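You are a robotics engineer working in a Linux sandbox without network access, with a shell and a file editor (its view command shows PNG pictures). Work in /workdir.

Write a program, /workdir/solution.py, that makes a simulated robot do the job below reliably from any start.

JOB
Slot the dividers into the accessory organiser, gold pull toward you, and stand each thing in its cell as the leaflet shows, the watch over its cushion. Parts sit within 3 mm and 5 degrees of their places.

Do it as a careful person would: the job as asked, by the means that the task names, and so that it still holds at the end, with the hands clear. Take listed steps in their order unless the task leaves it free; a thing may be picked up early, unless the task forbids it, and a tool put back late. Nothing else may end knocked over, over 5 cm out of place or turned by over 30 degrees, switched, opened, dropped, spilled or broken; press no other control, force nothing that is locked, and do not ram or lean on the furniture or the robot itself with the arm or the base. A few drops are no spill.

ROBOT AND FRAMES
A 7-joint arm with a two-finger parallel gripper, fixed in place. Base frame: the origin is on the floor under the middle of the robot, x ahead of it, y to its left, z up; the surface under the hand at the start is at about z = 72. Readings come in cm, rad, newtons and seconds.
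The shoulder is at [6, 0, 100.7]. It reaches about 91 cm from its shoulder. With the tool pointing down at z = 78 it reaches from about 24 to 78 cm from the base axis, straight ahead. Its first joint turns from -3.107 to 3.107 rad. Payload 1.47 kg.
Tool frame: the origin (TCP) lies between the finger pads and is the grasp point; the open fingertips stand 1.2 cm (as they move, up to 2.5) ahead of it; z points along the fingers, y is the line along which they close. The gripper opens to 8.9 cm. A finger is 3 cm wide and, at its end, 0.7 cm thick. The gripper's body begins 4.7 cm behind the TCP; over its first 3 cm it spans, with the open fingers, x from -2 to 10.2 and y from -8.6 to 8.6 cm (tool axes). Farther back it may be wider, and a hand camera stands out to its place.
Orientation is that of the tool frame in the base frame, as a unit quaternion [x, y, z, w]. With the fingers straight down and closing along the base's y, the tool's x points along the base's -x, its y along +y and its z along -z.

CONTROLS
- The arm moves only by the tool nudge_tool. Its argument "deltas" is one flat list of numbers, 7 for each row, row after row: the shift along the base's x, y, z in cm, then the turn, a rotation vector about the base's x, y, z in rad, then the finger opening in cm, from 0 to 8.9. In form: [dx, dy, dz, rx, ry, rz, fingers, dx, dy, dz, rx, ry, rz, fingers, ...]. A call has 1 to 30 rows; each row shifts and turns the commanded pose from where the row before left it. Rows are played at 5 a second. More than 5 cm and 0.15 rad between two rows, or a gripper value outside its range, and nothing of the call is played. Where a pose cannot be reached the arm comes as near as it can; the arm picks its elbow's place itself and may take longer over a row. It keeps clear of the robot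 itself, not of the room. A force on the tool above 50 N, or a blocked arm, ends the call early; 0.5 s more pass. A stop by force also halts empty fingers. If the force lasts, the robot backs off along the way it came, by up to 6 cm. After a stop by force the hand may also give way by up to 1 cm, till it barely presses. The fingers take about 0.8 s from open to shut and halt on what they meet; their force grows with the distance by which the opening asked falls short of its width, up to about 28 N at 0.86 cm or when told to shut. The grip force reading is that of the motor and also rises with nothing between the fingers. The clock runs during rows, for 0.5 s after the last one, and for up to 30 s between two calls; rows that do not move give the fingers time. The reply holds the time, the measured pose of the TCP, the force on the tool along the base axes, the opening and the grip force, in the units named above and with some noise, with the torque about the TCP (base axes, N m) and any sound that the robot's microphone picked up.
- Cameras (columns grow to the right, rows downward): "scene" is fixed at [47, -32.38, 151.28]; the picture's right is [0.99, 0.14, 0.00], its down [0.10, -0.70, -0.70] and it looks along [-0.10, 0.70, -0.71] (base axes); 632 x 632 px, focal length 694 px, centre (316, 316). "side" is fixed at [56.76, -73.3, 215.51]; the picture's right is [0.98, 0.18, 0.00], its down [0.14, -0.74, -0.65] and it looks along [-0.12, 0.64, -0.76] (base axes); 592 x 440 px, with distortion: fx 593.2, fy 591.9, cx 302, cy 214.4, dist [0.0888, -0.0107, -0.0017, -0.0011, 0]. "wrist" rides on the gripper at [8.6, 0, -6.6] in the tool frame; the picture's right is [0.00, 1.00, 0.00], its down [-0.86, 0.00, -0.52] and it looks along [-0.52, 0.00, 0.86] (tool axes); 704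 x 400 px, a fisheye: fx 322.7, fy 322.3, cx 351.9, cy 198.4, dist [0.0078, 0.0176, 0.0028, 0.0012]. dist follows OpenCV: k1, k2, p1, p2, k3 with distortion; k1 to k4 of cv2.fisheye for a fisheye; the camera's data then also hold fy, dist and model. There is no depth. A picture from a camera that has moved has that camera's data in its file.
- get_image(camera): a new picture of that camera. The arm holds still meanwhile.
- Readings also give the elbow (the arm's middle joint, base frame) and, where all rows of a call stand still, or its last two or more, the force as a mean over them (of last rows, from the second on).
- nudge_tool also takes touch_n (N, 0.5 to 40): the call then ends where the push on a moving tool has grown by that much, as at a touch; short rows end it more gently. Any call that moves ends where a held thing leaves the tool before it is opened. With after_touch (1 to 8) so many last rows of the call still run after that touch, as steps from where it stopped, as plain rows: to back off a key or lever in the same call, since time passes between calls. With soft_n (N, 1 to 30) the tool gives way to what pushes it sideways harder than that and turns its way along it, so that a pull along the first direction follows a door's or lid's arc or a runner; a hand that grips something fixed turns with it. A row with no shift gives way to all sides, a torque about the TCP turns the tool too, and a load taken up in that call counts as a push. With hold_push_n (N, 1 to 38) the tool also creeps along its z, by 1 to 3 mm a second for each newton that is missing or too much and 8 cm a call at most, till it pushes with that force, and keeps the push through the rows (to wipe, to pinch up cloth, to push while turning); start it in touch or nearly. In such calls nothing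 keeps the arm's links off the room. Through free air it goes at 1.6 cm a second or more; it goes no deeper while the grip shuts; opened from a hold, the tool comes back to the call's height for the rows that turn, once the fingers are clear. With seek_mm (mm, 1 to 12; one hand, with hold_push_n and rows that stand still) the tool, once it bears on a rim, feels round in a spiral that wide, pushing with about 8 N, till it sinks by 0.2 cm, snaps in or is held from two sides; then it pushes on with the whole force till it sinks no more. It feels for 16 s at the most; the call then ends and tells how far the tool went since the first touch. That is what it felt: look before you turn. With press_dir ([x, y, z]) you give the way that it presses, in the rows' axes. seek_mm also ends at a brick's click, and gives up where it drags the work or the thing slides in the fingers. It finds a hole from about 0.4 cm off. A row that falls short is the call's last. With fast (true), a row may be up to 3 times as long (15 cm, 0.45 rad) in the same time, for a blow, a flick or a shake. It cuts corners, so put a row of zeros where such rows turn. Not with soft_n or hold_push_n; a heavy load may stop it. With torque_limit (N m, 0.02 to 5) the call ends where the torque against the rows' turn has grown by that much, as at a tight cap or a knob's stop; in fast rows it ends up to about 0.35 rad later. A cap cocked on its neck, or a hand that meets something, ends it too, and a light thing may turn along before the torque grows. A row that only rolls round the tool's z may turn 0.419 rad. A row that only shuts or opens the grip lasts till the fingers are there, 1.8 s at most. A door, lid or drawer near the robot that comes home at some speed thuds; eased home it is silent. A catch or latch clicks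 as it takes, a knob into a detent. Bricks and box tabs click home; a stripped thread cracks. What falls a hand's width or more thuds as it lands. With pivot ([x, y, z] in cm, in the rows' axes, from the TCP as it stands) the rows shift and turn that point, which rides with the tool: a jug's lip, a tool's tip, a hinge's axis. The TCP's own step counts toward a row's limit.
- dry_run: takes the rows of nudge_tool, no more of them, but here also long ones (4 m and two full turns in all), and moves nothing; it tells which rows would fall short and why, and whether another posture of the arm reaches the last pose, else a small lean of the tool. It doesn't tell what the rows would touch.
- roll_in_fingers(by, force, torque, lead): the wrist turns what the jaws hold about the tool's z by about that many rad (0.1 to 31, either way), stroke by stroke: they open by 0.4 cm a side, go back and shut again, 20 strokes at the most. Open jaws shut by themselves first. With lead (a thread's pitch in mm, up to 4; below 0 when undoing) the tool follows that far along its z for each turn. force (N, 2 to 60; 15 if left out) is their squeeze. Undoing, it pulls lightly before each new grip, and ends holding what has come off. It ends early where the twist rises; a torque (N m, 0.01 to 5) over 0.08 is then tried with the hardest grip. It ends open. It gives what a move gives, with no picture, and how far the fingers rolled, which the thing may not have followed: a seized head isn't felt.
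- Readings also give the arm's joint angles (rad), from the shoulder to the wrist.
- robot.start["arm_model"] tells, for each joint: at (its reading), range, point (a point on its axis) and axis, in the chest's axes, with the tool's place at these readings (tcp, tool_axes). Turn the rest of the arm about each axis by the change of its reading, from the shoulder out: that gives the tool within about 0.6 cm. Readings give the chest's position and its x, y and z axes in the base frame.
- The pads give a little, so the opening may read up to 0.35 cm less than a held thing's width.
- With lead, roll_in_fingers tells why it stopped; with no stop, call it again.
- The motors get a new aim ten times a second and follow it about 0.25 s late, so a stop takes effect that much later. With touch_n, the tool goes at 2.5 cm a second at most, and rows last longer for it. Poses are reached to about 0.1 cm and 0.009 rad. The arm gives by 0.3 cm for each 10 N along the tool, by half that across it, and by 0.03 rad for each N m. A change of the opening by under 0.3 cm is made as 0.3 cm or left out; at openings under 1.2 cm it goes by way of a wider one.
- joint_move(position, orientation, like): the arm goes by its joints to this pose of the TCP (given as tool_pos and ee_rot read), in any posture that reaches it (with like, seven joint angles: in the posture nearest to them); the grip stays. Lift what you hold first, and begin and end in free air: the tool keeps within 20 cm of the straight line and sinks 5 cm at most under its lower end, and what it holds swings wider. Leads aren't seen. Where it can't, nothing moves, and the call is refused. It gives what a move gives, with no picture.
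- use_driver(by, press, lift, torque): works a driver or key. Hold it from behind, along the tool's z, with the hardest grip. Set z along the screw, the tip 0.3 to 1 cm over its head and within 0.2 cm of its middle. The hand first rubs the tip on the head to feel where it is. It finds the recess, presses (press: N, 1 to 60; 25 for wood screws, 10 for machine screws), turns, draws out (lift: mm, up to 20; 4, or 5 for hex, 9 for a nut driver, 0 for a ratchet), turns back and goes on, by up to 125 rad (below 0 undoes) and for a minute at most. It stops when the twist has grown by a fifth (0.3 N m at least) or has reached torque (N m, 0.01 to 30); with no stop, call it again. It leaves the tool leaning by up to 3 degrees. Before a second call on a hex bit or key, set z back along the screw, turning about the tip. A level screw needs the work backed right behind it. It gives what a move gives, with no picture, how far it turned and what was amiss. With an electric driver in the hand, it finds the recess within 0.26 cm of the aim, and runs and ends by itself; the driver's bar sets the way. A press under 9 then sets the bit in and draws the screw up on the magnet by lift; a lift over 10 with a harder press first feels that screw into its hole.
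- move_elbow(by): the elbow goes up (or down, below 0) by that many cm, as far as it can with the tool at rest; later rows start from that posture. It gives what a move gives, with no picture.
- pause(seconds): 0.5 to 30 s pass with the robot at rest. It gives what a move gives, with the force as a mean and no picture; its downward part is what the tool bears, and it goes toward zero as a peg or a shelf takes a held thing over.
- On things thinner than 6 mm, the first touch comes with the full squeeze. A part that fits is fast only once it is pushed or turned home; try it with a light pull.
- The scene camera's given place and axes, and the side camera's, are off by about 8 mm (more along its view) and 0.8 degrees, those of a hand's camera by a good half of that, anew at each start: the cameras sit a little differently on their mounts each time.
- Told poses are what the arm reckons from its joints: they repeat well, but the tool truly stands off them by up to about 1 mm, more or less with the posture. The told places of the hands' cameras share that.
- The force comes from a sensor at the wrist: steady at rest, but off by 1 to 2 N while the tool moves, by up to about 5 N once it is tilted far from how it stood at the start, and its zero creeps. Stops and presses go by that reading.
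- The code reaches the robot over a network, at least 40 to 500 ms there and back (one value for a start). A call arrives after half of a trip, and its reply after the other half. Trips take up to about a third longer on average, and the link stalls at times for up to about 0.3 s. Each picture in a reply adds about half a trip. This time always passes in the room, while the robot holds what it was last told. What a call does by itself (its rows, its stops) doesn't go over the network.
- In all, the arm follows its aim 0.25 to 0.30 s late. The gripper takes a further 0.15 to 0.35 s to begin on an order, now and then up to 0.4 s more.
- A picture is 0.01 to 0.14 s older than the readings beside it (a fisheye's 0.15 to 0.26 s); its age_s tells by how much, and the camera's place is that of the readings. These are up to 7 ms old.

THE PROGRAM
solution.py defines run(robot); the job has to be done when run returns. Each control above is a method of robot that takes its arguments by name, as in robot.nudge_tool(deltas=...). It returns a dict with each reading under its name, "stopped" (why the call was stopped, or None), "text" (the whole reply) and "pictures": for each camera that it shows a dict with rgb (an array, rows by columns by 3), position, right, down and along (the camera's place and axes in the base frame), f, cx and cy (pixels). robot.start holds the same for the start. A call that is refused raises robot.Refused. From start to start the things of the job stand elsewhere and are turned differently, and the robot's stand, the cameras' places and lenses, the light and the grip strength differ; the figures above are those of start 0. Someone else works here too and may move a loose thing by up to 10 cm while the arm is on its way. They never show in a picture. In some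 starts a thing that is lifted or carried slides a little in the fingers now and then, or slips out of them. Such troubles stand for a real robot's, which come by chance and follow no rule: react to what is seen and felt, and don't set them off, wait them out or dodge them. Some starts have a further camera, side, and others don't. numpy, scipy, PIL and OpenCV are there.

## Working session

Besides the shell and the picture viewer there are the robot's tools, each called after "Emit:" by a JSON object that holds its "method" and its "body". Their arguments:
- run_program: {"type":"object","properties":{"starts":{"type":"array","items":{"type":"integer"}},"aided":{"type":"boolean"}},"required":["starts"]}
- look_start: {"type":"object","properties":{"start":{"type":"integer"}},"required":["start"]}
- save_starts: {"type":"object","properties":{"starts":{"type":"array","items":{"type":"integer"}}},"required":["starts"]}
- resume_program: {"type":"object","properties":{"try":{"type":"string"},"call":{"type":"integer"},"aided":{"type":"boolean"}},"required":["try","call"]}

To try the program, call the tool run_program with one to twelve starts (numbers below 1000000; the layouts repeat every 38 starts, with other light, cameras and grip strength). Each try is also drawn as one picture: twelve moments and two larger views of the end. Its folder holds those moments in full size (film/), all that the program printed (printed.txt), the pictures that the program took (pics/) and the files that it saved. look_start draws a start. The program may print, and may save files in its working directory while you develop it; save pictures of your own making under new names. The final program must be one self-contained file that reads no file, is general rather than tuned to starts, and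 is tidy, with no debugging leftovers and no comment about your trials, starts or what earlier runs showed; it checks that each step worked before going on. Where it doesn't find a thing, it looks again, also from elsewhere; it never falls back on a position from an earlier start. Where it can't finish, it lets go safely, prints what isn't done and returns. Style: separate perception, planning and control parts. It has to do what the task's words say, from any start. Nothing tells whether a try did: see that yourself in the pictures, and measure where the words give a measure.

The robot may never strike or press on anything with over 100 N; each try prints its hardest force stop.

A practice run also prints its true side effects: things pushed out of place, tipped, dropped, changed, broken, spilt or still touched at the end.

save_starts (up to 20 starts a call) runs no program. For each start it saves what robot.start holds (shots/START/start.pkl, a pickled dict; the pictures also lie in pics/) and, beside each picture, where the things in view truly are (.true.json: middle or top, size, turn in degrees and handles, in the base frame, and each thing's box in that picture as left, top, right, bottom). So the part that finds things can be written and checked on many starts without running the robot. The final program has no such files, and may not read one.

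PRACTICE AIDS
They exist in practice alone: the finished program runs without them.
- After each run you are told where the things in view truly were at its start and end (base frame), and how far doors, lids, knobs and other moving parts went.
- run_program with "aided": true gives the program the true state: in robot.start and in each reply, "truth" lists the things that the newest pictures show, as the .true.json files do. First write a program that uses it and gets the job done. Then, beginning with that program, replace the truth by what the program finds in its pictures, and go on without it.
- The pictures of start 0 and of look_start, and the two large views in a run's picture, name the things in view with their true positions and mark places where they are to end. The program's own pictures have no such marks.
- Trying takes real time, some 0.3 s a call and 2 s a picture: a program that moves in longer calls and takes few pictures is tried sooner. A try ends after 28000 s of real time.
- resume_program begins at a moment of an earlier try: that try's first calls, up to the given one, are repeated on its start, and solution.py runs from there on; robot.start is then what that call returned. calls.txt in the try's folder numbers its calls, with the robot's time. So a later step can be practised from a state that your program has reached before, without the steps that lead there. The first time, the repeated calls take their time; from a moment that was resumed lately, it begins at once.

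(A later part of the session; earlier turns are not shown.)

```bash
cd /workdir && ls && wc -l src/*.py && cat src/a_geometry.py src/b_kit.py
```

```text
build.py
cal.py
col.py
col2.py
col3.py
dev.py
geo.py
mont.py
p1.py
pics
runs
sheet.py
shots
solution.py
src
start0
t1.py
t10.py
t11.py
t2.py
t3.py
t4.py
t5.py
t6.py
t7.py
t8.py
t9.py
tmp
tr.py
v1.py
x1.py
x2.py
x3.py
x4.py
xlib.py
  170 src/a_geometry.py
  175 src/b_kit.py
  181 src/c_view.py
  196 src/d_fit.py
  206 src/e_find.py
   91 src/f_scene.py
   80 src/g_reach.py
  169 src/h_grasp.py
  193 src/i_plan.py
 1461 total
"""Assemble the accessory organiser as its leaflet shows.

The file has five parts: geometry, the kit's catalogue, perception, planning and control.
Lengths are in cm and angles in rad. A thing's own frame has its origin in the middle of its
foot and its z axis upright; the organiser's gold pull lies on its own -y side.
"""
import itertools
from dataclasses import dataclass, field
from functools import cache, cached_property

import cv2
import numpy as np
from scipy import ndimage
from scipy.optimize import least_squares
from scipy.spatial import ConvexHull, KDTree
from scipy.spatial.transform import Rotation

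# ======================================================================================
# Geometry
# ======================================================================================

X, Y, Z = np.eye(3)
DEG = np.pi / 180


def unit(v):
    return v / (np.linalg.norm(v, axis=-1, keepdims=True) + 1e-12)


def wrap(angle, period=2 * np.pi):
    return (angle + period / 2) % period - period / 2


def turn(vector):
    """Rotation matrix of a rotation vector."""
    return cv2.Rodrigues(np.asarray(vector, float))[0]


def turn_vector(matrix):
    return Rotation.from_matrix(matrix).as_rotvec()


def swing(a, b):
    """Shortest rotation vector that takes direction a to direction b."""
    axis = np.cross(a, b)
    sine = np.linalg.norm(axis)
    return axis / (sine + 1e-12) * np.arctan2(sine, np.dot(a, b))


class Pose:
    """A rigid placement: rotation R and position p."""

    def __init__(self, R=None, p=(0, 0, 0)):
        self.R = np.eye(3) if R is None else np.asarray(R, float)
        self.p = np.array(p, float)

    @staticmethod
    def flat(x, y, z=0.0, yaw=0.0):
        return Pose(turn(yaw * Z), (x, y, z))

    def __matmul__(self, other):
        return Pose(self.R @ other.R, self.R @ other.p + self.p)

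    def inv(self):
        return Pose(self.R.T, -self.R.T @ self.p)

    def apply(self, points):
        return np.asarray(points, float) @ self.R.T + self.p

    def local(self, points):
        return (np.asarray(points, float) - self.p) @ self.R

    def shifted(self, offset):
        return Pose(self.R, self.p + offset)

    def turned(self, vector, about=None):
        """This pose rotated about a point, by default its own origin."""
        about = self.p if about is None else about
        rotation = turn(vector)
        return Pose(rotation @ self.R, about + rotation @ (self.p - about))

    def levelled(self, about=None):
        return self.turned(swing(self.R[:, 2], Z), about)

    @property
    def yaw(self):
        upright = turn(swing(self.R[:, 2], Z)) @ self.R
        return np.arctan2(upright[1, 0], upright[0, 0])

    @property
    def tilt(self):
        return np.arccos(np.clip(self.R[2, 2], -1, 1))

    def gap_to(self, other):
        """Distance and angle to another pose."""
        return np.linalg.norm(other.p - self.p), np.linalg.norm(turn_vector(other.R @ self.R.T))


class Solid:
    """A convex body, given by its corner points."""

    def __init__(self, points, material=None):
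        hull = ConvexHull(points)
        self.points = np.asarray(points, float)[hull.vertices]
        self.planes = np.unique(hull.equations.round(4), axis=0).astype(np.float32)
        self.material = material
        self.centre = (self.points.min(0) + self.points.max(0)) / 2
        self.radius = np.linalg.norm(self.points - self.centre, axis=1).max()

    def distance(self, points):
        """Signed distance to the nearest face plane: negative inside, never too large outside."""
        return (points @ self.planes[:, :3].T + self.planes[:, 3]).max(-1)

    def skin(self, spacing):
        """Points spread over the surface, edges included."""
        rows = []
        for corners in self.points[ConvexHull(self.points).simplices]:
            count = int(np.linalg.norm(corners - np.roll(corners, 1, 0), axis=1).max() / spacing) + 2
            u, v = np.triu_indices(count)
            rows.append(np.stack([u, v - u, count - 1 - v], 1) / (count - 1) @ corners)
        points = np.vstack([self.points, *rows])
        return points[np.unique((points / (spacing, spacing, 0.6 * spacing)).round(), axis=0, return_index=True)[1]]

    def crossed(self, eye, points, grow=0.0):
        """Which of the segments from the eye to the points pass through the body."""
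        normals = self.planes[:, :3]
        start = normals @ eye.astype(np.float32) + self.planes[:, 3] - np.float32(grow)
        rate = (points - eye).astype(np.float32) @ normals.T
        rate[np.abs(rate) < 1e-6] = 1e-6
        t = -start / rate
        enter = np.where(rate < 0, t, 0).max(1)
        leave = np.where(rate > 0, t, 1).min(1)
        return enter < np.minimum(leave, 1)


def box(xs, ys, zs, material=None):
    return Solid(np.array(list(itertools.product(xs, ys, zs)), float), material)


def circle(radius, z, count=32):
    a = np.arange(count) * 2 * np.pi / count
    return np.stack([radius * np.cos(a), radius * np.sin(a), np.full(count, float(z))], 1)


def rounded_square(half, corner, z, count=5):
    quarter = np.linspace(0, np.pi / 2, count)
    arc = np.stack([half - corner + corner * np.cos(quarter), half - corner + corner * np.sin(quarter),
                    np.full(count, float(z))], 1)
    return np.vstack([arc @ turn(k * np.pi / 2 * Z).T for k in range(4)])


def lathe(profile, material=None):
    """A round body from (radius, height) pairs."""
    return Solid(np.vstack([circle(r, z) for r, z in profile]), material)


def square_column(profile, material=None):
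    """A body with rounded upright edges from (half width, corner radius, height) triples."""
    return Solid(np.vstack([rounded_square(*row) for row in profile]), material)


def resample(path, count, lengths=None):
    """Evenly spaced points on a closed polygon, with their tangents."""
    step = np.roll(path, -1, 0) - path
    lengths = np.linalg.norm(step, axis=1) if lengths is None else lengths
    ends = np.cumsum(lengths)
    at = (np.arange(count) + 0.5) * ends[-1] / count
    k = np.searchsorted(ends, at)
    part = 1 - (ends[k] - at) / lengths[k]
    return path[k] + step[k] * part[:, None], unit(step[k])


# ======================================================================================
# Catalogue: the kit's parts and where the leaflet puts them
# ======================================================================================

BOARD_HALF = np.array([44.0, 16.5])
FELT_HALF = BOARD_HALF - 0.6
BOARD_THICKNESS = 0.9
TRAY_HALF = np.array([10.9, 9.7])
TRAY_WALL, TRAY_HEIGHT, TRAY_FLOOR = 0.6, 4.3, 0.4
CELL = np.array([7.0, 6.2])
DIVIDER_HEIGHT, DIVIDER_THICKNESS = 3.0, 0.4
LEAFLET_HALF_WIDTH, LEAFLET_LENGTH, LEAFLET_LEAN = 20.9, 30.7, 30 * DEG


@dataclass
class Mark:
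    """A closed curve on a surface: a step in shade, or a thin line (ridge)."""
    path: np.ndarray
    ridge: bool = False
    weight: float = 1.0


@dataclass
class Hold:
    """A way to grip: the stretch of the axis that the pads may bear on, and its width."""
    low: float
    high: float
    width: float
    sides: int = 0  # closing directions in a full turn; 0 for a round part
    axis: Pose = field(default_factory=Pose)  # its z is the gripped axis, its y a closing direction
    cost: float = 0.0


@dataclass(eq=False)
class Kind:
    name: str
    solids: list
    marks: list = field(default_factory=list)
    symmetry: int = 1  # turns about its axis that look alike; 0 for a round thing
    holds: list = field(default_factory=list)
    bore: float = 0.0  # radius of a hole along the axis

    def __post_init__(self):
        self.points = np.vstack([s.points for s in self.solids])
        self.height = self.points[:, 2].max()
        self.middle = np.array([0, 0, self.height / 2])
        self.reach = np.linalg.norm(self.points - self.middle, axis=1).max()
        self.pale = self.symmetry != 2 and self.solids[0].material in ('white', 'grey')

    @cached_property
    def skin(self):
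        return np.vstack([s.skin(max(0.4, self.reach / 25)) for s in self.solids])


def spiral(first, last, z):
    """One turn about the axis, from the +x side round to it, with a changing radius."""
    ring = circle(1, z, 48)
    ring[:, :2] *= np.linspace(first, last, len(ring))[:, None]
    return ring


def belt(name, material):
    buckle = np.array([(2.27, y, z) for y, z in ((-1.1, 0.3), (1.1, 0.3), (1.1, 3.6), (-1.1, 3.6))])
    return Kind(name, [Solid(np.vstack([spiral(2.11, 2.39, z) for z in (0, 4)]), material)],
                [Mark(spiral(2.11, 2.39, 4)), Mark(spiral(0.61, 0.89, 4)), Mark(buckle, True, 2.0)],
                1, [Hold(0.5, 4.0, 4.8)])


def varnish(name, material):
    return Kind(name, [lathe([(1.4, 0), (1.72, 0.24), (1.72, 2.85), (1.32, 3.4), (0.77, 3.82)], material),
                       lathe([(0.77, 3.82), (0.66, 7.2)], 'black')],
                [], 0, [Hold(4.0, 7.2, 1.5), Hold(0.3, 2.9, 3.45)])


def scent_bottle(name):
    return Kind(name, [square_column([(1.9, 0.47, 0), (1.9, 0.47, 4.5), (1.14, 0.47, 5.3)], 'amber'),
                       lathe([(1.07, 5.3), (1.07, 7.2)], 'gold')],
                [Mark(circle(1.07, 7.2))], 4, [Hold(0.3, 4.5, 3.8, 4)])


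def cushion(name):
    return Kind(name, [lathe([(2.53, 0), (2.53, 3.2)], 'grey'), lathe([(1.9, 3.2), (1.9, 5.35), (1.5, 6)], 'grey')],
                [Mark(circle(2.53, 3.2)), Mark(circle(1.5, 6))], 0,
                [Hold(3.3, 5.35, 3.8), Hold(0.3, 3.2, 5.05)])


def ring_case(name, material):
    shell = square_column([(1.8, 0.72, 0), (2, 0.72, 0.3), (2, 0.72, 3.8), (1.65, 0.72, 4.6)], material)
    return Kind(name, [shell], [Mark(rounded_square(2.02, 0.72, 2.48), ridge=True)], 4, [Hold(0.3, 4.1, 4.0, 4)])


def balm_pot(name):
    return Kind(name, [lathe([(2.15, 0), (2.35, 3.35), (2.35, 4.6)], 'green')],
                [Mark(circle(2.36, 3.35), ridge=True)], 0, [Hold(0.3, 4.6, 4.7)])


def watch(name):
    return Kind(name, [lathe([(2.42, 0), (2.42, 1.8)], 'gold'), box((-0.95, 0.95), (-2.88, -2.3), (0, 1.8), 'gold')],
                [Mark(circle(2.28, 1.8), True, 0.5)], 1, [Hold(0.2, 1.8, 4.85)], bore=2.15)


def divider(name, material, half, notch_at, notches_up):
    y = (-DIVIDER_THICKNESS / 2, DIVIDER_THICKNESS / 2)
    low, high = (0, DIVIDER_HEIGHT / 2), (DIVIDER_HEIGHT / 2, DIVIDER_HEIGHT)
    whole, cut = (low, high) if notches_up else (high, low)
    near, far = notch_at - 0.27, notch_at + 0.27
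    return Kind(name, [box((-half, half), y, whole, material)]
                + [box(x, y, cut, material) for x in ((-half, -far), (-near, near), (far, half))],
                [], 2, [Hold(0.3, DIVIDER_HEIGHT, DIVIDER_THICKNESS, 2, Pose(p=x * X), 0.25 * abs(x))
                        for x in (0, -1.2, 1.2, -6.2, 6.2)])


def organiser():
    outer, inner, top = TRAY_HALF, TRAY_HALF - TRAY_WALL + 0.02, TRAY_HEIGHT - 0.05
    corners = np.array([(-1, -1), (1, -1), (1, 1), (-1, 1), (-1, -1)])
    walls = [Solid([(*(c * half), z) for c in corners[k:k + 2]
                    for half, z in ((outer, 0), (outer, top), (inner, TRAY_FLOOR + 0.08), (inner, top))], 'mahogany')
             for k in range(4)]
    holds = [Hold(1.5, TRAY_HEIGHT, TRAY_WALL, 2, Pose.flat(*(side * (TRAY_HALF - TRAY_WALL / 2)), 0, yaw))
             for side, yaw in (((0, 1), 0), ((1, 0), np.pi / 2), ((-1, 0), np.pi / 2))]
    return Kind('organiser', walls, [], 2, holds)


def leaflet(thickness):
    top = LEAFLET_LENGTH * np.array([np.sin(LEAFLET_LEAN), np.cos(LEAFLET_LEAN)])
    return Kind('leaflet', [Solid([(x, *yz) for x in (-LEAFLET_HALF_WIDTH, LEAFLET_HALF_WIDTH)
                                   for yz in ((0, 0), top, (thickness, 0))])])


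def cell(column, row, z=0.0):
    return Pose(p=(column * CELL[0], row * CELL[1], TRAY_FLOOR + z))


BOARD = Kind('board', [box((-FELT_HALF[0], FELT_HALF[0]), (-FELT_HALF[1], FELT_HALF[1]), (-0.01, 0), 'felt')])
LEAFLET_SHEET, LEAFLET_STAND = leaflet(0.1), leaflet(19.3)
HOLDERS = Kind('holders', [box((x - 0.85, x + 0.85), (-0.85, 0.85), (0, 1.1)) for x in (-6.5, 6.5)])
TRAY = organiser()
PULL = Kind('pull', [box((-2.1, 2.1), (-TRAY_HALF[1] - 1.3, -TRAY_HALF[1]), (2.8, 3.5), 'gold')])
LONG_DIVIDER = divider('long divider', 'white', 10.2, CELL[0] / 2, True)
SHORT_DIVIDER = divider('short divider', 'rose', 9.0, CELL[1] / 2, False)
CUSHION, WATCH = cushion('watch cushion'), watch('watch')

# The leaflet's steps in their order: each part with its place in the organiser's frame.
LEAFLET_STEPS = [
    (LONG_DIVIDER, cell(0, 0.5)), (LONG_DIVIDER, cell(0, -0.5)),
    (SHORT_DIVIDER, cell(-0.5, 0).turned(np.pi / 2 * Z)), (SHORT_DIVIDER, cell(0.5, 0).turned(np.pi / 2 * Z)),
    (belt('tan belt', 'tan'), cell(-1, 1)), (scent_bottle('scent bottle'), cell(0, 1)),
    (belt('navy belt', 'navy'), cell(1, 1)),
    (varnish('red varnish', 'red'), cell(-1, 0)), (CUSHION, cell(0, 0)),
    (varnish('white varnish', 'white'), cell(1, 0)),
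    (ring_case('purple ring case', 'purple'), cell(-1, -1)), (balm_pot('balm pot'), cell(0, -1)),
    (ring_case('teal ring case', 'teal'), cell(1, -1)),
    (WATCH, cell(0, 0, 3.2))]

# Each material's colour against the felt's (see View.colours): the mean, and the lower triangle
# of the root of the covariance.
PALETTE = {
    'amber': ((0.13, 0.39, -0.75), (0.340, -0.017, 0.043, -0.018, -0.108, 0.126)),
    'black': ((-0.60, 0.13, -0.12), (0.337, -0.015, 0.063, -0.012, -0.005, 0.045)),
    'felt': ((0.00, 0.00, 0.00), (0.237, -0.002, 0.026, 0.001, -0.008, 0.023)),
    'gold': ((-0.07, 0.30, -0.72), (0.446, -0.008, 0.084, -0.004, -0.138, 0.086)),
    'green': ((0.43, -0.18, -0.32), (0.298, -0.015, 0.040, 0.003, 0.005, 0.027)),
    'grey': ((0.08, 0.10, -0.10), (0.365, -0.014, 0.033, 0.008, -0.016, 0.027)),
    'lining': ((0.20, 0.28, -0.14), (0.248, 0.001, 0.022, 0.001, -0.002, 0.020)),
    'mahogany': ((-0.58, 0.49, -0.21), (0.377, -0.016, 0.106, -0.007, -0.041, 0.043)),
    'navy': ((-0.28, -0.03, 0.24), (0.356, 0.001, 0.059, -0.004, -0.056, 0.044)),
    'purple': ((-0.08, 0.40, 0.40), (0.331, -0.011, 0.074, 0.013, 0.104, 0.061)),
    'red': ((-0.25, 1.05, -0.07), (0.319, -0.028, 0.212, -0.023, 0.048, 0.092)),
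    'rose': ((0.03, 0.47, -0.08), (0.369, -0.017, 0.038, 0.002, -0.002, 0.027)),
    'tan': ((-0.01, 0.47, -0.55), (0.320, -0.010, 0.037, 0.002, -0.046, 0.052)),
    'teal': ((-0.15, -0.50, -0.12), (0.313, -0.023, 0.186, 0.017, -0.024, 0.031)),
    'white': ((0.52, 0.12, -0.20), (0.380, -0.011, 0.030, 0.002, -0.012, 0.026)),
    'wood': ((0.43, 0.28, -0.42), (0.291, -0.024, 0.035, 0.026, -0.032, 0.037))}
```

```bash
cd /workdir && cat src/c_view.py src/d_fit.py
```

```text
# ======================================================================================
# Perception
# ======================================================================================

# The hand camera's nominal place in the tool frame (columns: right, down, along).
CAMERA_MOUNT = Pose(turn(-0.5435 * Y) @ np.stack([Y, -X, Z], 1), (8.64, -0.03, -6.65))


def fingertip_lead(opening):
    """How far the fingertips stand ahead of the TCP; the fingers swing on links."""
    return 1.2 + np.sqrt(5.5 ** 2 - (opening / 2 - 0.85) ** 2) - np.sqrt(5.5 ** 2 - 3.6 ** 2)


def finger_solids(opening):
    """The pads, fingers and links of the hand, in the tool frame."""
    tip, solids = fingertip_lead(opening), []
    for side in (-1, 1):
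        def y(offset):
            return side * (opening / 2 + offset)
        solids += [box((-1.5, 1.5), (y(0), y(0.7)), (tip - 4, tip)),
                   box((-1.3, 1.3), (y(0), y(1.4)), (tip - 5.5, tip - 1.8)),
                   Solid([(x, *yz) for x in (-1.6, 1.6) for yz in
                          ((y(0.5), tip - 4.0), (y(2.0), tip - 4.0), (y(4.2), -5.5), (y(4.2), -8), (0, -8))])]
    return solids


COLOUR_PITCH, COLOUR_ORIGIN, COLOUR_BINS = np.array([0.15, 0.02, 0.02]), np.array([-2.1, -1.2, -1.5]), (27, 150, 120)


@cache
def likeness_tables():
    """For each material and colour: how that material compares with the likeliest one, from 0 to 1."""
    colours = np.indices(COLOUR_BINS).reshape(3, -1).T * COLOUR_PITCH + COLOUR_ORIGIN
    odds = {}
    for material, (mean, triangle) in PALETTE.items():
        root = np.zeros((3, 3))
        root[np.tril_indices(3)] = triangle
        off = (((colours - mean) @ np.linalg.inv(root).T) ** 2).sum(1)
        odds[material] = ((1 + off / 6) ** -4.5 / np.linalg.det(root)).astype(np.float32)
    best = np.maximum(np.max(list(odds.values()), 0), 0.5)
    return {material: np.sqrt(value / best) for material, value in odds.items()}


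class View:
    """One picture with its camera."""

    def __init__(self, picture, opening=None, mount_error=np.zeros(6), balance=np.zeros(3)):
        self.rgb = picture['rgb']
        self.focal = np.array([picture['f'], picture.get('fy', picture['f'])])
        self.centre = np.array([picture['cx'], picture['cy']])
        self.fisheye = picture.get('model') == 'fisheye'
        self.dist = np.array(picture.get('dist', np.zeros(5)), float)
        axes = np.stack([picture['right'], picture['down'], picture['along']], 1)
        self.told = Pose(Rotation.from_matrix(axes).as_matrix(), picture['position'])
        self.tool = self.told @ CAMERA_MOUNT.inv()
        self.opening = opening
        self.correct(mount_error, balance)

    def correct(self, mount_error, balance):
        """Take account of how the camera sits on its mount, and of the felt's colour in its pictures."""
        self.camera = self.told @ Pose(turn(mount_error[3:]), mount_error[:3])
        self.eye = self.camera.p
        self.balance = balance
        self._valid = None
        self._cache = {}

    def project(self, points):
        q = self.camera.local(points)
        r = np.hypot(q[..., 0], q[..., 1]) + 1e-9
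        k = self.dist
        if self.fisheye:
            t = np.arctan2(r, q[..., 2])
            s = t * t
            scale = t * (1 + s * (k[0] + s * (k[1] + s * (k[2] + s * k[3])))) / r
        else:
            depth = np.maximum(q[..., 2], 1e-3)
            s = np.minimum((r / depth) ** 2, 1.0)
            scale = (1 + s * (k[0] + s * k[1])) / depth
        return q[..., :2] * scale[..., None] * self.focal + self.centre

    def directions(self, pixels):
        """Unit rays of a fisheye's pixels, in the camera's frame."""
        xy = (pixels - self.centre) / self.focal
        r = np.linalg.norm(xy, axis=1) + 1e-9
        t, k = r.copy(), self.dist
        for _ in range(12):
            s = t * t
            t = r / (1 + s * (k[0] + s * (k[1] + s * (k[2] + s * k[3]))))
        return np.column_stack([xy * (np.sin(t) / r)[:, None], np.cos(t)])

    @property
    def valid(self):
        """Mask of the pixels that show the room rather than the hand or the lens's rim."""
        if self._valid is None:
            mask = np.zeros(self.rgb.shape[:2], np.uint8)
            mask[2:-2, 2:-2] = 1
            if self.fisheye:
                mask &= cv2.circle(np.zeros_like(mask), self.centre.astype(int), 340, 1, -1)
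            if self.opening is not None:
                for solid in finger_solids(self.opening):
                    pixels = self.project(self.tool.apply(solid.points))
                    outline = cv2.convexHull(pixels.round().astype(np.int32))
                    cv2.fillConvexPoly(mask, outline, 0)
                    cv2.polylines(mask, [outline], True, 0, 9)
            self._valid = mask
        return self._valid

    @staticmethod
    def sample(image, pixels, border=cv2.BORDER_REPLICATE):
        grid = pixels.astype(np.float32).reshape(-1, pixels.shape[-2] if pixels.ndim > 2 else 1, 2)
        values = cv2.remap(image, grid, None, cv2.INTER_LINEAR, borderMode=border)
        return values.reshape(pixels.shape[:-1] + image.shape[2:])

    def sees(self, pixels):
        return self.sample(self.valid, pixels, cv2.BORDER_CONSTANT) > 0

    def colours(self, blur=0.7):
        """Brightness and two colour ratios on a log scale, so that shade shifts only the first."""
        if blur not in self._cache:
            log = np.log(cv2.GaussianBlur(self.rgb.astype(np.float32), (0, 0), blur) + 12)
            self._cache[blur] = log @ np.array([[1 / 3, 1, 0], [1 / 3, -1, -1], [1 / 3, 0, 1]], np.float32)
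        return self._cache[blur]

    def likeness(self, material):
        """How much each pixel looks like a material."""
        if 'bins' not in self._cache:
            bins = np.rint((self.colours() - self.balance - COLOUR_ORIGIN) / COLOUR_PITCH).astype(int)
            self._cache['bins'] = np.ravel_multi_index(bins.transpose(2, 0, 1), COLOUR_BINS, 'clip').astype(np.int32)
        if material not in self._cache:
            self._cache[material] = likeness_tables()[material][self._cache['bins']]
        return self._cache[material]


def match_features(views):
    """Ray pairs of the same spots in different hand pictures: (view i, view j, ray i, ray j)."""
    sift = cv2.SIFT_create(2000, contrastThreshold=0.012, enable_precise_upscale=True)
    features = []
    for view in views:
        grey = np.sqrt(cv2.cvtColor(view.rgb, cv2.COLOR_RGB2GRAY) * 255.0).astype(np.uint8)
        keys, text = sift.detectAndCompute(grey, cv2.erode(view.valid, np.ones((15, 15), np.uint8)))
        features.append((view.directions(np.array([k.pt for k in keys])), unit(np.sqrt(text))))
    pairs = []
    for i, j in itertools.combinations(range(len(views)), 2):
        if np.linalg.norm(views[i].eye - views[j].eye) < 3:
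            continue
        likeness = features[i][1] @ features[j][1].T
        best = likeness.argmax(1)
        second, first = np.partition(likeness, -2, axis=1)[:, -2:].T
        good = (likeness.argmax(0)[best] == np.arange(len(best))) & (1 - first < 0.64 * (1 - second))
        pairs.append(np.column_stack([np.tile([i, j], (good.sum(), 1)), features[i][0][good], features[j][0][best[good]]]))
    return np.vstack(pairs)


def intersect_rays(views, pairs, error):
    """For each ray pair under a mount error: its miss in pixels, its crossing and the lesser range."""
    cameras = [v.told @ Pose(turn(error[3:]), error[:3]) for v in views]
    R, p = np.array([c.R for c in cameras]), np.array([c.p for c in cameras])
    i, j = pairs[:, 0].astype(int), pairs[:, 1].astype(int)
    a, b = np.einsum('nij,nj->ni', R[i], pairs[:, 2:5]), np.einsum('nij,nj->ni', R[j], pairs[:, 5:8])
    base = p[j] - p[i]
    lever = np.sqrt((np.cross(base, a) ** 2).sum(1) + (np.cross(base, b) ** 2).sum(1))
    miss = (np.cross(a, b) * base).sum(1) / lever * views[0].focal[0]
    cosine, along_a, along_b = (a * b).sum(1), (a * base).sum(1), (b * base).sum(1)
    range_a = (along_a - cosine * along_b) / (1 - cosine ** 2 + 1e-9)
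    range_b = (cosine * along_a - along_b) / (1 - cosine ** 2 + 1e-9)
    return miss, p[i] + a * range_a[:, None], np.minimum(range_a, range_b)


def calibrate_mount(views):
    """How the hand camera sits on its mount, and the cloud of spots that this was found from."""
    pairs, error = match_features(views), np.zeros(6)
    spread = np.array([0.5, 0.5, 0.6, 0.01, 0.01, 0.01])
    miss, _, distance = intersect_rays(views, pairs, error)
    pairs = pairs[(np.abs(miss) < 15) & (distance > 8)]
    for scale in (3.0, 1.0, 0.4):
        error = least_squares(lambda e: np.r_[intersect_rays(views, pairs, e)[0], 0.2 * e / spread], error,
                              loss='cauchy', f_scale=scale, x_scale=spread).x
    miss, cloud, _ = intersect_rays(views, pairs, error)
    return error, cloud[np.abs(miss) < 0.7]


@dataclass(eq=False)
class Body:
    """A kind of part at a pose."""
    kind: Kind
    pose: Pose
    score: float = 0.0
    seen: float = 0.0  # how many whole outlines the score rests on

    @property
    def middle(self):
        return self.pose.apply(self.kind.middle)

    @property
    def skin(self):
        return self.pose.apply(self.kind.skin)

    def hides(self, eye, points, grow=0.1):
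        hidden = np.zeros(len(points), bool)
        sight = unit(points - eye)
        offset = self.middle - eye
        near = np.linalg.norm(np.cross(sight, offset), axis=1) < self.kind.reach + grow
        if near.any():
            local_eye, local = self.pose.local(eye), self.pose.local(points[near])
            hidden[near] = np.any([s.crossed(local_eye, local, grow) for s in self.kind.solids], 0)
        return hidden


def outline(kind, eye, spacing):
    """The visible edges of a kind from an eye in its own frame.

    Gives points, tangents, each point's solid (-1 on a mark), whether it is a ridge, and a weight.
    The tangents of a solid's edge run so that tangent x line of sight points out of it.
    """
    rows = []
    for index, solid in enumerate(kind.solids):
        sight = unit(solid.points - eye)
        ahead = unit(unit(sight).mean(0))
        right = unit(np.cross(X if abs(ahead[0]) < 0.7 else Y, ahead))
        flat = sight @ np.stack([right, np.cross(ahead, right)], 1) / np.maximum(sight @ ahead, 0.05)[:, None]
        ring = cv2.convexHull(flat.astype(np.float32), returnPoints=False).ravel()
        lengths = np.linalg.norm(np.roll(sight[ring], -1, 0) - sight[ring], axis=1) + 1e-9
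        points, tangents = resample(solid.points[ring], int(np.clip(lengths.sum() / spacing, 12, 160)), lengths)
        keep = np.ones(len(points), bool)
        beside = points + 0.06 * unit(np.cross(tangents, points - eye))
        beyond = eye + 3 * (beside - eye)
        for other in kind.solids:
            if other is not solid:
                keep &= ~(other.crossed(eye, beyond) if other.material == solid.material
                          else other.crossed(eye, beside))
        rows.append(np.column_stack([points, tangents, np.tile([index, 0, 1], (len(points), 1))])[keep])
    if kind.bore and not 0 <= eye[2] <= kind.height:
        for z in (0, kind.height):
            ring = circle(kind.bore, z)[::-1 if eye[2] < 0 else 1]
            points, tangents = resample(ring, int(np.clip(2 * np.pi * kind.bore / np.linalg.norm(eye) / spacing, 12, 120)))
            through = eye + (points - eye) * (kind.height - z - eye[2]) / (z - eye[2])
            keep = np.linalg.norm(through[:, :2], axis=1) < kind.bore
            rows.append(np.column_stack([points, tangents, np.tile([0, 0, 1], (len(points), 1))])[keep])
    for mark in kind.marks:
        length = np.linalg.norm(np.roll(mark.path, -1, 0) - mark.path, axis=1).sum()
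        count = int(np.clip(length / np.linalg.norm(mark.path[0] - eye) / spacing, 8, 120))
        points, tangents = resample(mark.path, count)
        front = points + 0.3 * unit(eye - points)
        keep = ~np.any([s.crossed(eye, front, -0.02) for s in kind.solids], 0)
        if not mark.ridge:
            across = 0.12 * unit(np.cross(tangents, points - eye))
            for side in (-1, 1):
                keep &= np.any([s.crossed(eye, eye + 3 * (points + side * across - eye)) for s in kind.solids], 0)
        rows.append(np.column_stack([points, tangents, np.tile([-1, mark.ridge, mark.weight], (count, 1))])[keep])
    table = np.vstack(rows)
    return table[:, :3], table[:, 3:6], table[:, 6].astype(int), table[:, 7] > 0, table[:, 8]


class EdgeScan:
    """How well the pictures support each edge point of a body, at a row of sideways offsets."""

    CONTRAST = np.array([1.0, 1.6, 1.6], np.float32)

    def __init__(self, body, views, blockers, step, span, spacing):
        self.step, self.span = step, span
        self.seen = 0.0
        scans = [s for s in (self._scan(body, v, blockers, spacing) for v in views) if s is not None]
        self.count = sum(len(s[0]) for s in scans)
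        if scans:
            self.support, self.sharp, self.motion, self.weight, marked = (np.concatenate(c) for c in zip(*scans))
            # Marks often do not show, so they can add to a score but hardly take from it.
            self.chance, self.whole = 0.15 * self.weight[marked].sum(), self.weight @ np.where(marked, 0.3, 1.0)

    def _scan(self, body, view, blockers, spacing):
        pose, kind = body.pose, body.kind
        if unit(body.middle - view.eye) @ view.camera.R[:, 2] < 0.2 and kind.reach < 10:
            return None
        points, tangents, solid, ridge, weight = outline(kind, pose.local(view.eye), spacing / view.focal[0])
        points, tangents = pose.apply(points), tangents @ pose.R.T
        pixels = view.project(points)
        keep = view.sees(pixels)
        for blocker in blockers:
            if keep.any():
                keep[keep] = ~blocker.hides(view.eye, points[keep] + 0.35 * unit(view.eye - points[keep]))
        if keep.sum() < 3:
            return None
        self.seen += keep.mean()
        points, tangents, solid, ridge, weight, pixels = (a[keep] for a in (points, tangents, solid, ridge, weight, pixels))
        slope = (view.project(points[:, None] + 0.01 * np.eye(3)) - pixels[:, None]) / 0.01
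        along = unit(np.einsum('ni,nij->nj', tangents, slope))
        normal = np.stack([along[:, 1], -along[:, 0]], 1)
        push = np.einsum('nij,nj->ni', slope, normal)
        motion = np.hstack([push, np.cross(points - body.middle, push)]) / self.step

        offsets = np.arange(-self.span - 3, self.span + 4) * self.step
        line = pixels[:, None] + offsets[:, None] * normal[:, None]
        image = view.colours(max(0.7, 0.5 * self.step))
        colour = sum(view.sample(image, line + k * along[:, None]) for k in (-1.3, 0, 1.3)) / 3

        def at(values, shift):
            return values[:, 3 + shift:values.shape[1] - 3 + shift]
        shade = colour * self.CONTRAST
        jump = np.linalg.norm(at(shade, 1) - at(shade, -1), axis=2)
        inner, outer = at(shade, 0) - at(shade, -2), at(shade, 0) - at(shade, 2)
        streak = np.sqrt(np.maximum((inner * outer).sum(2), 0))
        sharp = np.where(ridge[:, None], streak, jump)
        around = ndimage.uniform_filter1d(sharp, 7, axis=1)
        support = np.clip(sharp - 0.5 * around, 0, None)
        support = support / (support + 0.06)
        for index in np.unique(solid[solid >= 0]):
            rows = solid == index
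            if kind.solids[index].material:
                like = view.sample(view.likeness(kind.solids[index].material), line[rows])
                inside, outside = (at(like, -2) + at(like, -3)) / 2, (at(like, 2) + at(like, 3)) / 2
                support[rows] = support[rows] * (0.25 + 0.75 * inside) * (1 - 0.4 * outside) + 0.35 * (inside - outside)
        return support, sharp, motion, weight, solid < 0

    def score(self, moves):
        """Mean support after each of several small moves (shift, turn about the middle)."""
        index = np.clip(np.rint(moves @ self.motion.T).astype(int) + self.span, 0, 2 * self.span)
        return (self.support[np.arange(self.count), index] @ self.weight - self.chance) / self.whole

    def search(self, freedom, random):
        """The best supported move, by narrowing random search. Columns of freedom are its spreads."""
        mean, spread = np.zeros(freedom.shape[1]), np.eye(freedom.shape[1])
        for count in (700, 300, 200, 150):
            tries = mean + random.standard_normal((count, len(mean))) @ spread
            tries[0] = mean
            elite = tries[np.argsort(0.004 * (tries ** 2).sum(1) - self.score(tries @ freedom.T))[:count // 25 + 2]]
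            mean = (elite.mean(0) + elite[0]) / 2
            spread = np.linalg.cholesky(np.cov(elite.T) + 0.03 * spread.T @ spread).T
        return freedom @ elite[0]

    def polish(self, freedom):
        """The move that puts the edge points on the nearest crests, by robust least squares."""
        rows, motion = np.arange(self.count), self.motion @ freedom
        crest = (self.sharp >= np.roll(self.sharp, 1, 1)) & (self.sharp >= np.roll(self.sharp, -1, 1))
        crest[:, [0, -1]] = False
        nearness = np.exp(-0.5 * (np.arange(-self.span, self.span + 1) / 2.0) ** 2)
        merit = np.maximum(self.support, 0) * crest * nearness
        k = np.clip(merit.argmax(1), 1, 2 * self.span - 1)
        before, peak, after = (self.sharp[rows, k + d] for d in (-1, 0, 1))
        offset = k - self.span + np.clip(0.5 * (after - before) / (2 * peak - before - after + 1e-6), -0.5, 0.5)
        trust = self.weight * np.maximum(self.support[rows, k], 0) ** 2 * crest[rows, k]
        move = np.zeros(freedom.shape[1])
        for scale in (1.5, 1.0, 0.7, 0.6):
            w = trust / (1 + ((offset - motion @ move) / scale) ** 2)
            move = np.linalg.solve(motion.T @ (motion * w[:, None]) + np.eye(len(move)), motion.T @ (w * offset))
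        return freedom @ move


def freedom_of(body, shift, lift, tilt, spin):
    """Spreads of a body's pose: level shift, height, tilt and turn about its own axis."""
    R = body.pose.R
    spin = spin if body.kind.symmetry else 0
    columns = [np.r_[s * a, 0, 0, 0] for s, a in ((shift, X), (shift, Y), (lift, Z)) if s]
    columns += [np.r_[0, 0, 0, s * a] for s, a in zip((tilt, tilt, spin), R.T) if s]
    return np.stack(columns, 1)


def fit_body(body, views, freedom, blockers=(), searches=(2.0, 1.0), polishes=3, spacing=5.0):
    """Move a body till its edges lie on those in the pictures; its score tells how well they do."""
    random = np.random.default_rng(0)
    body = Body(body.kind, body.pose)

    def moved(move):
        return Body(body.kind, body.pose.turned(move[3:], body.middle).shifted(move[:3]))
    for k, step in enumerate(searches):
        scan = EdgeScan(body, views, blockers, step, 14, 1.5 * spacing)
        if scan.count < 12:
            return body
        body = moved(scan.search(freedom * 0.5 ** k, random))
    for k in range(polishes + 1):
        scan = EdgeScan(body, views, blockers, 1.0, 4, spacing)
        if scan.count < 12:
            return body
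        if k < polishes:
            body = moved(scan.polish(freedom))
    body.score, body.seen = float(scan.score(np.zeros((1, 6)))[0]), scan.seen
    return body
```

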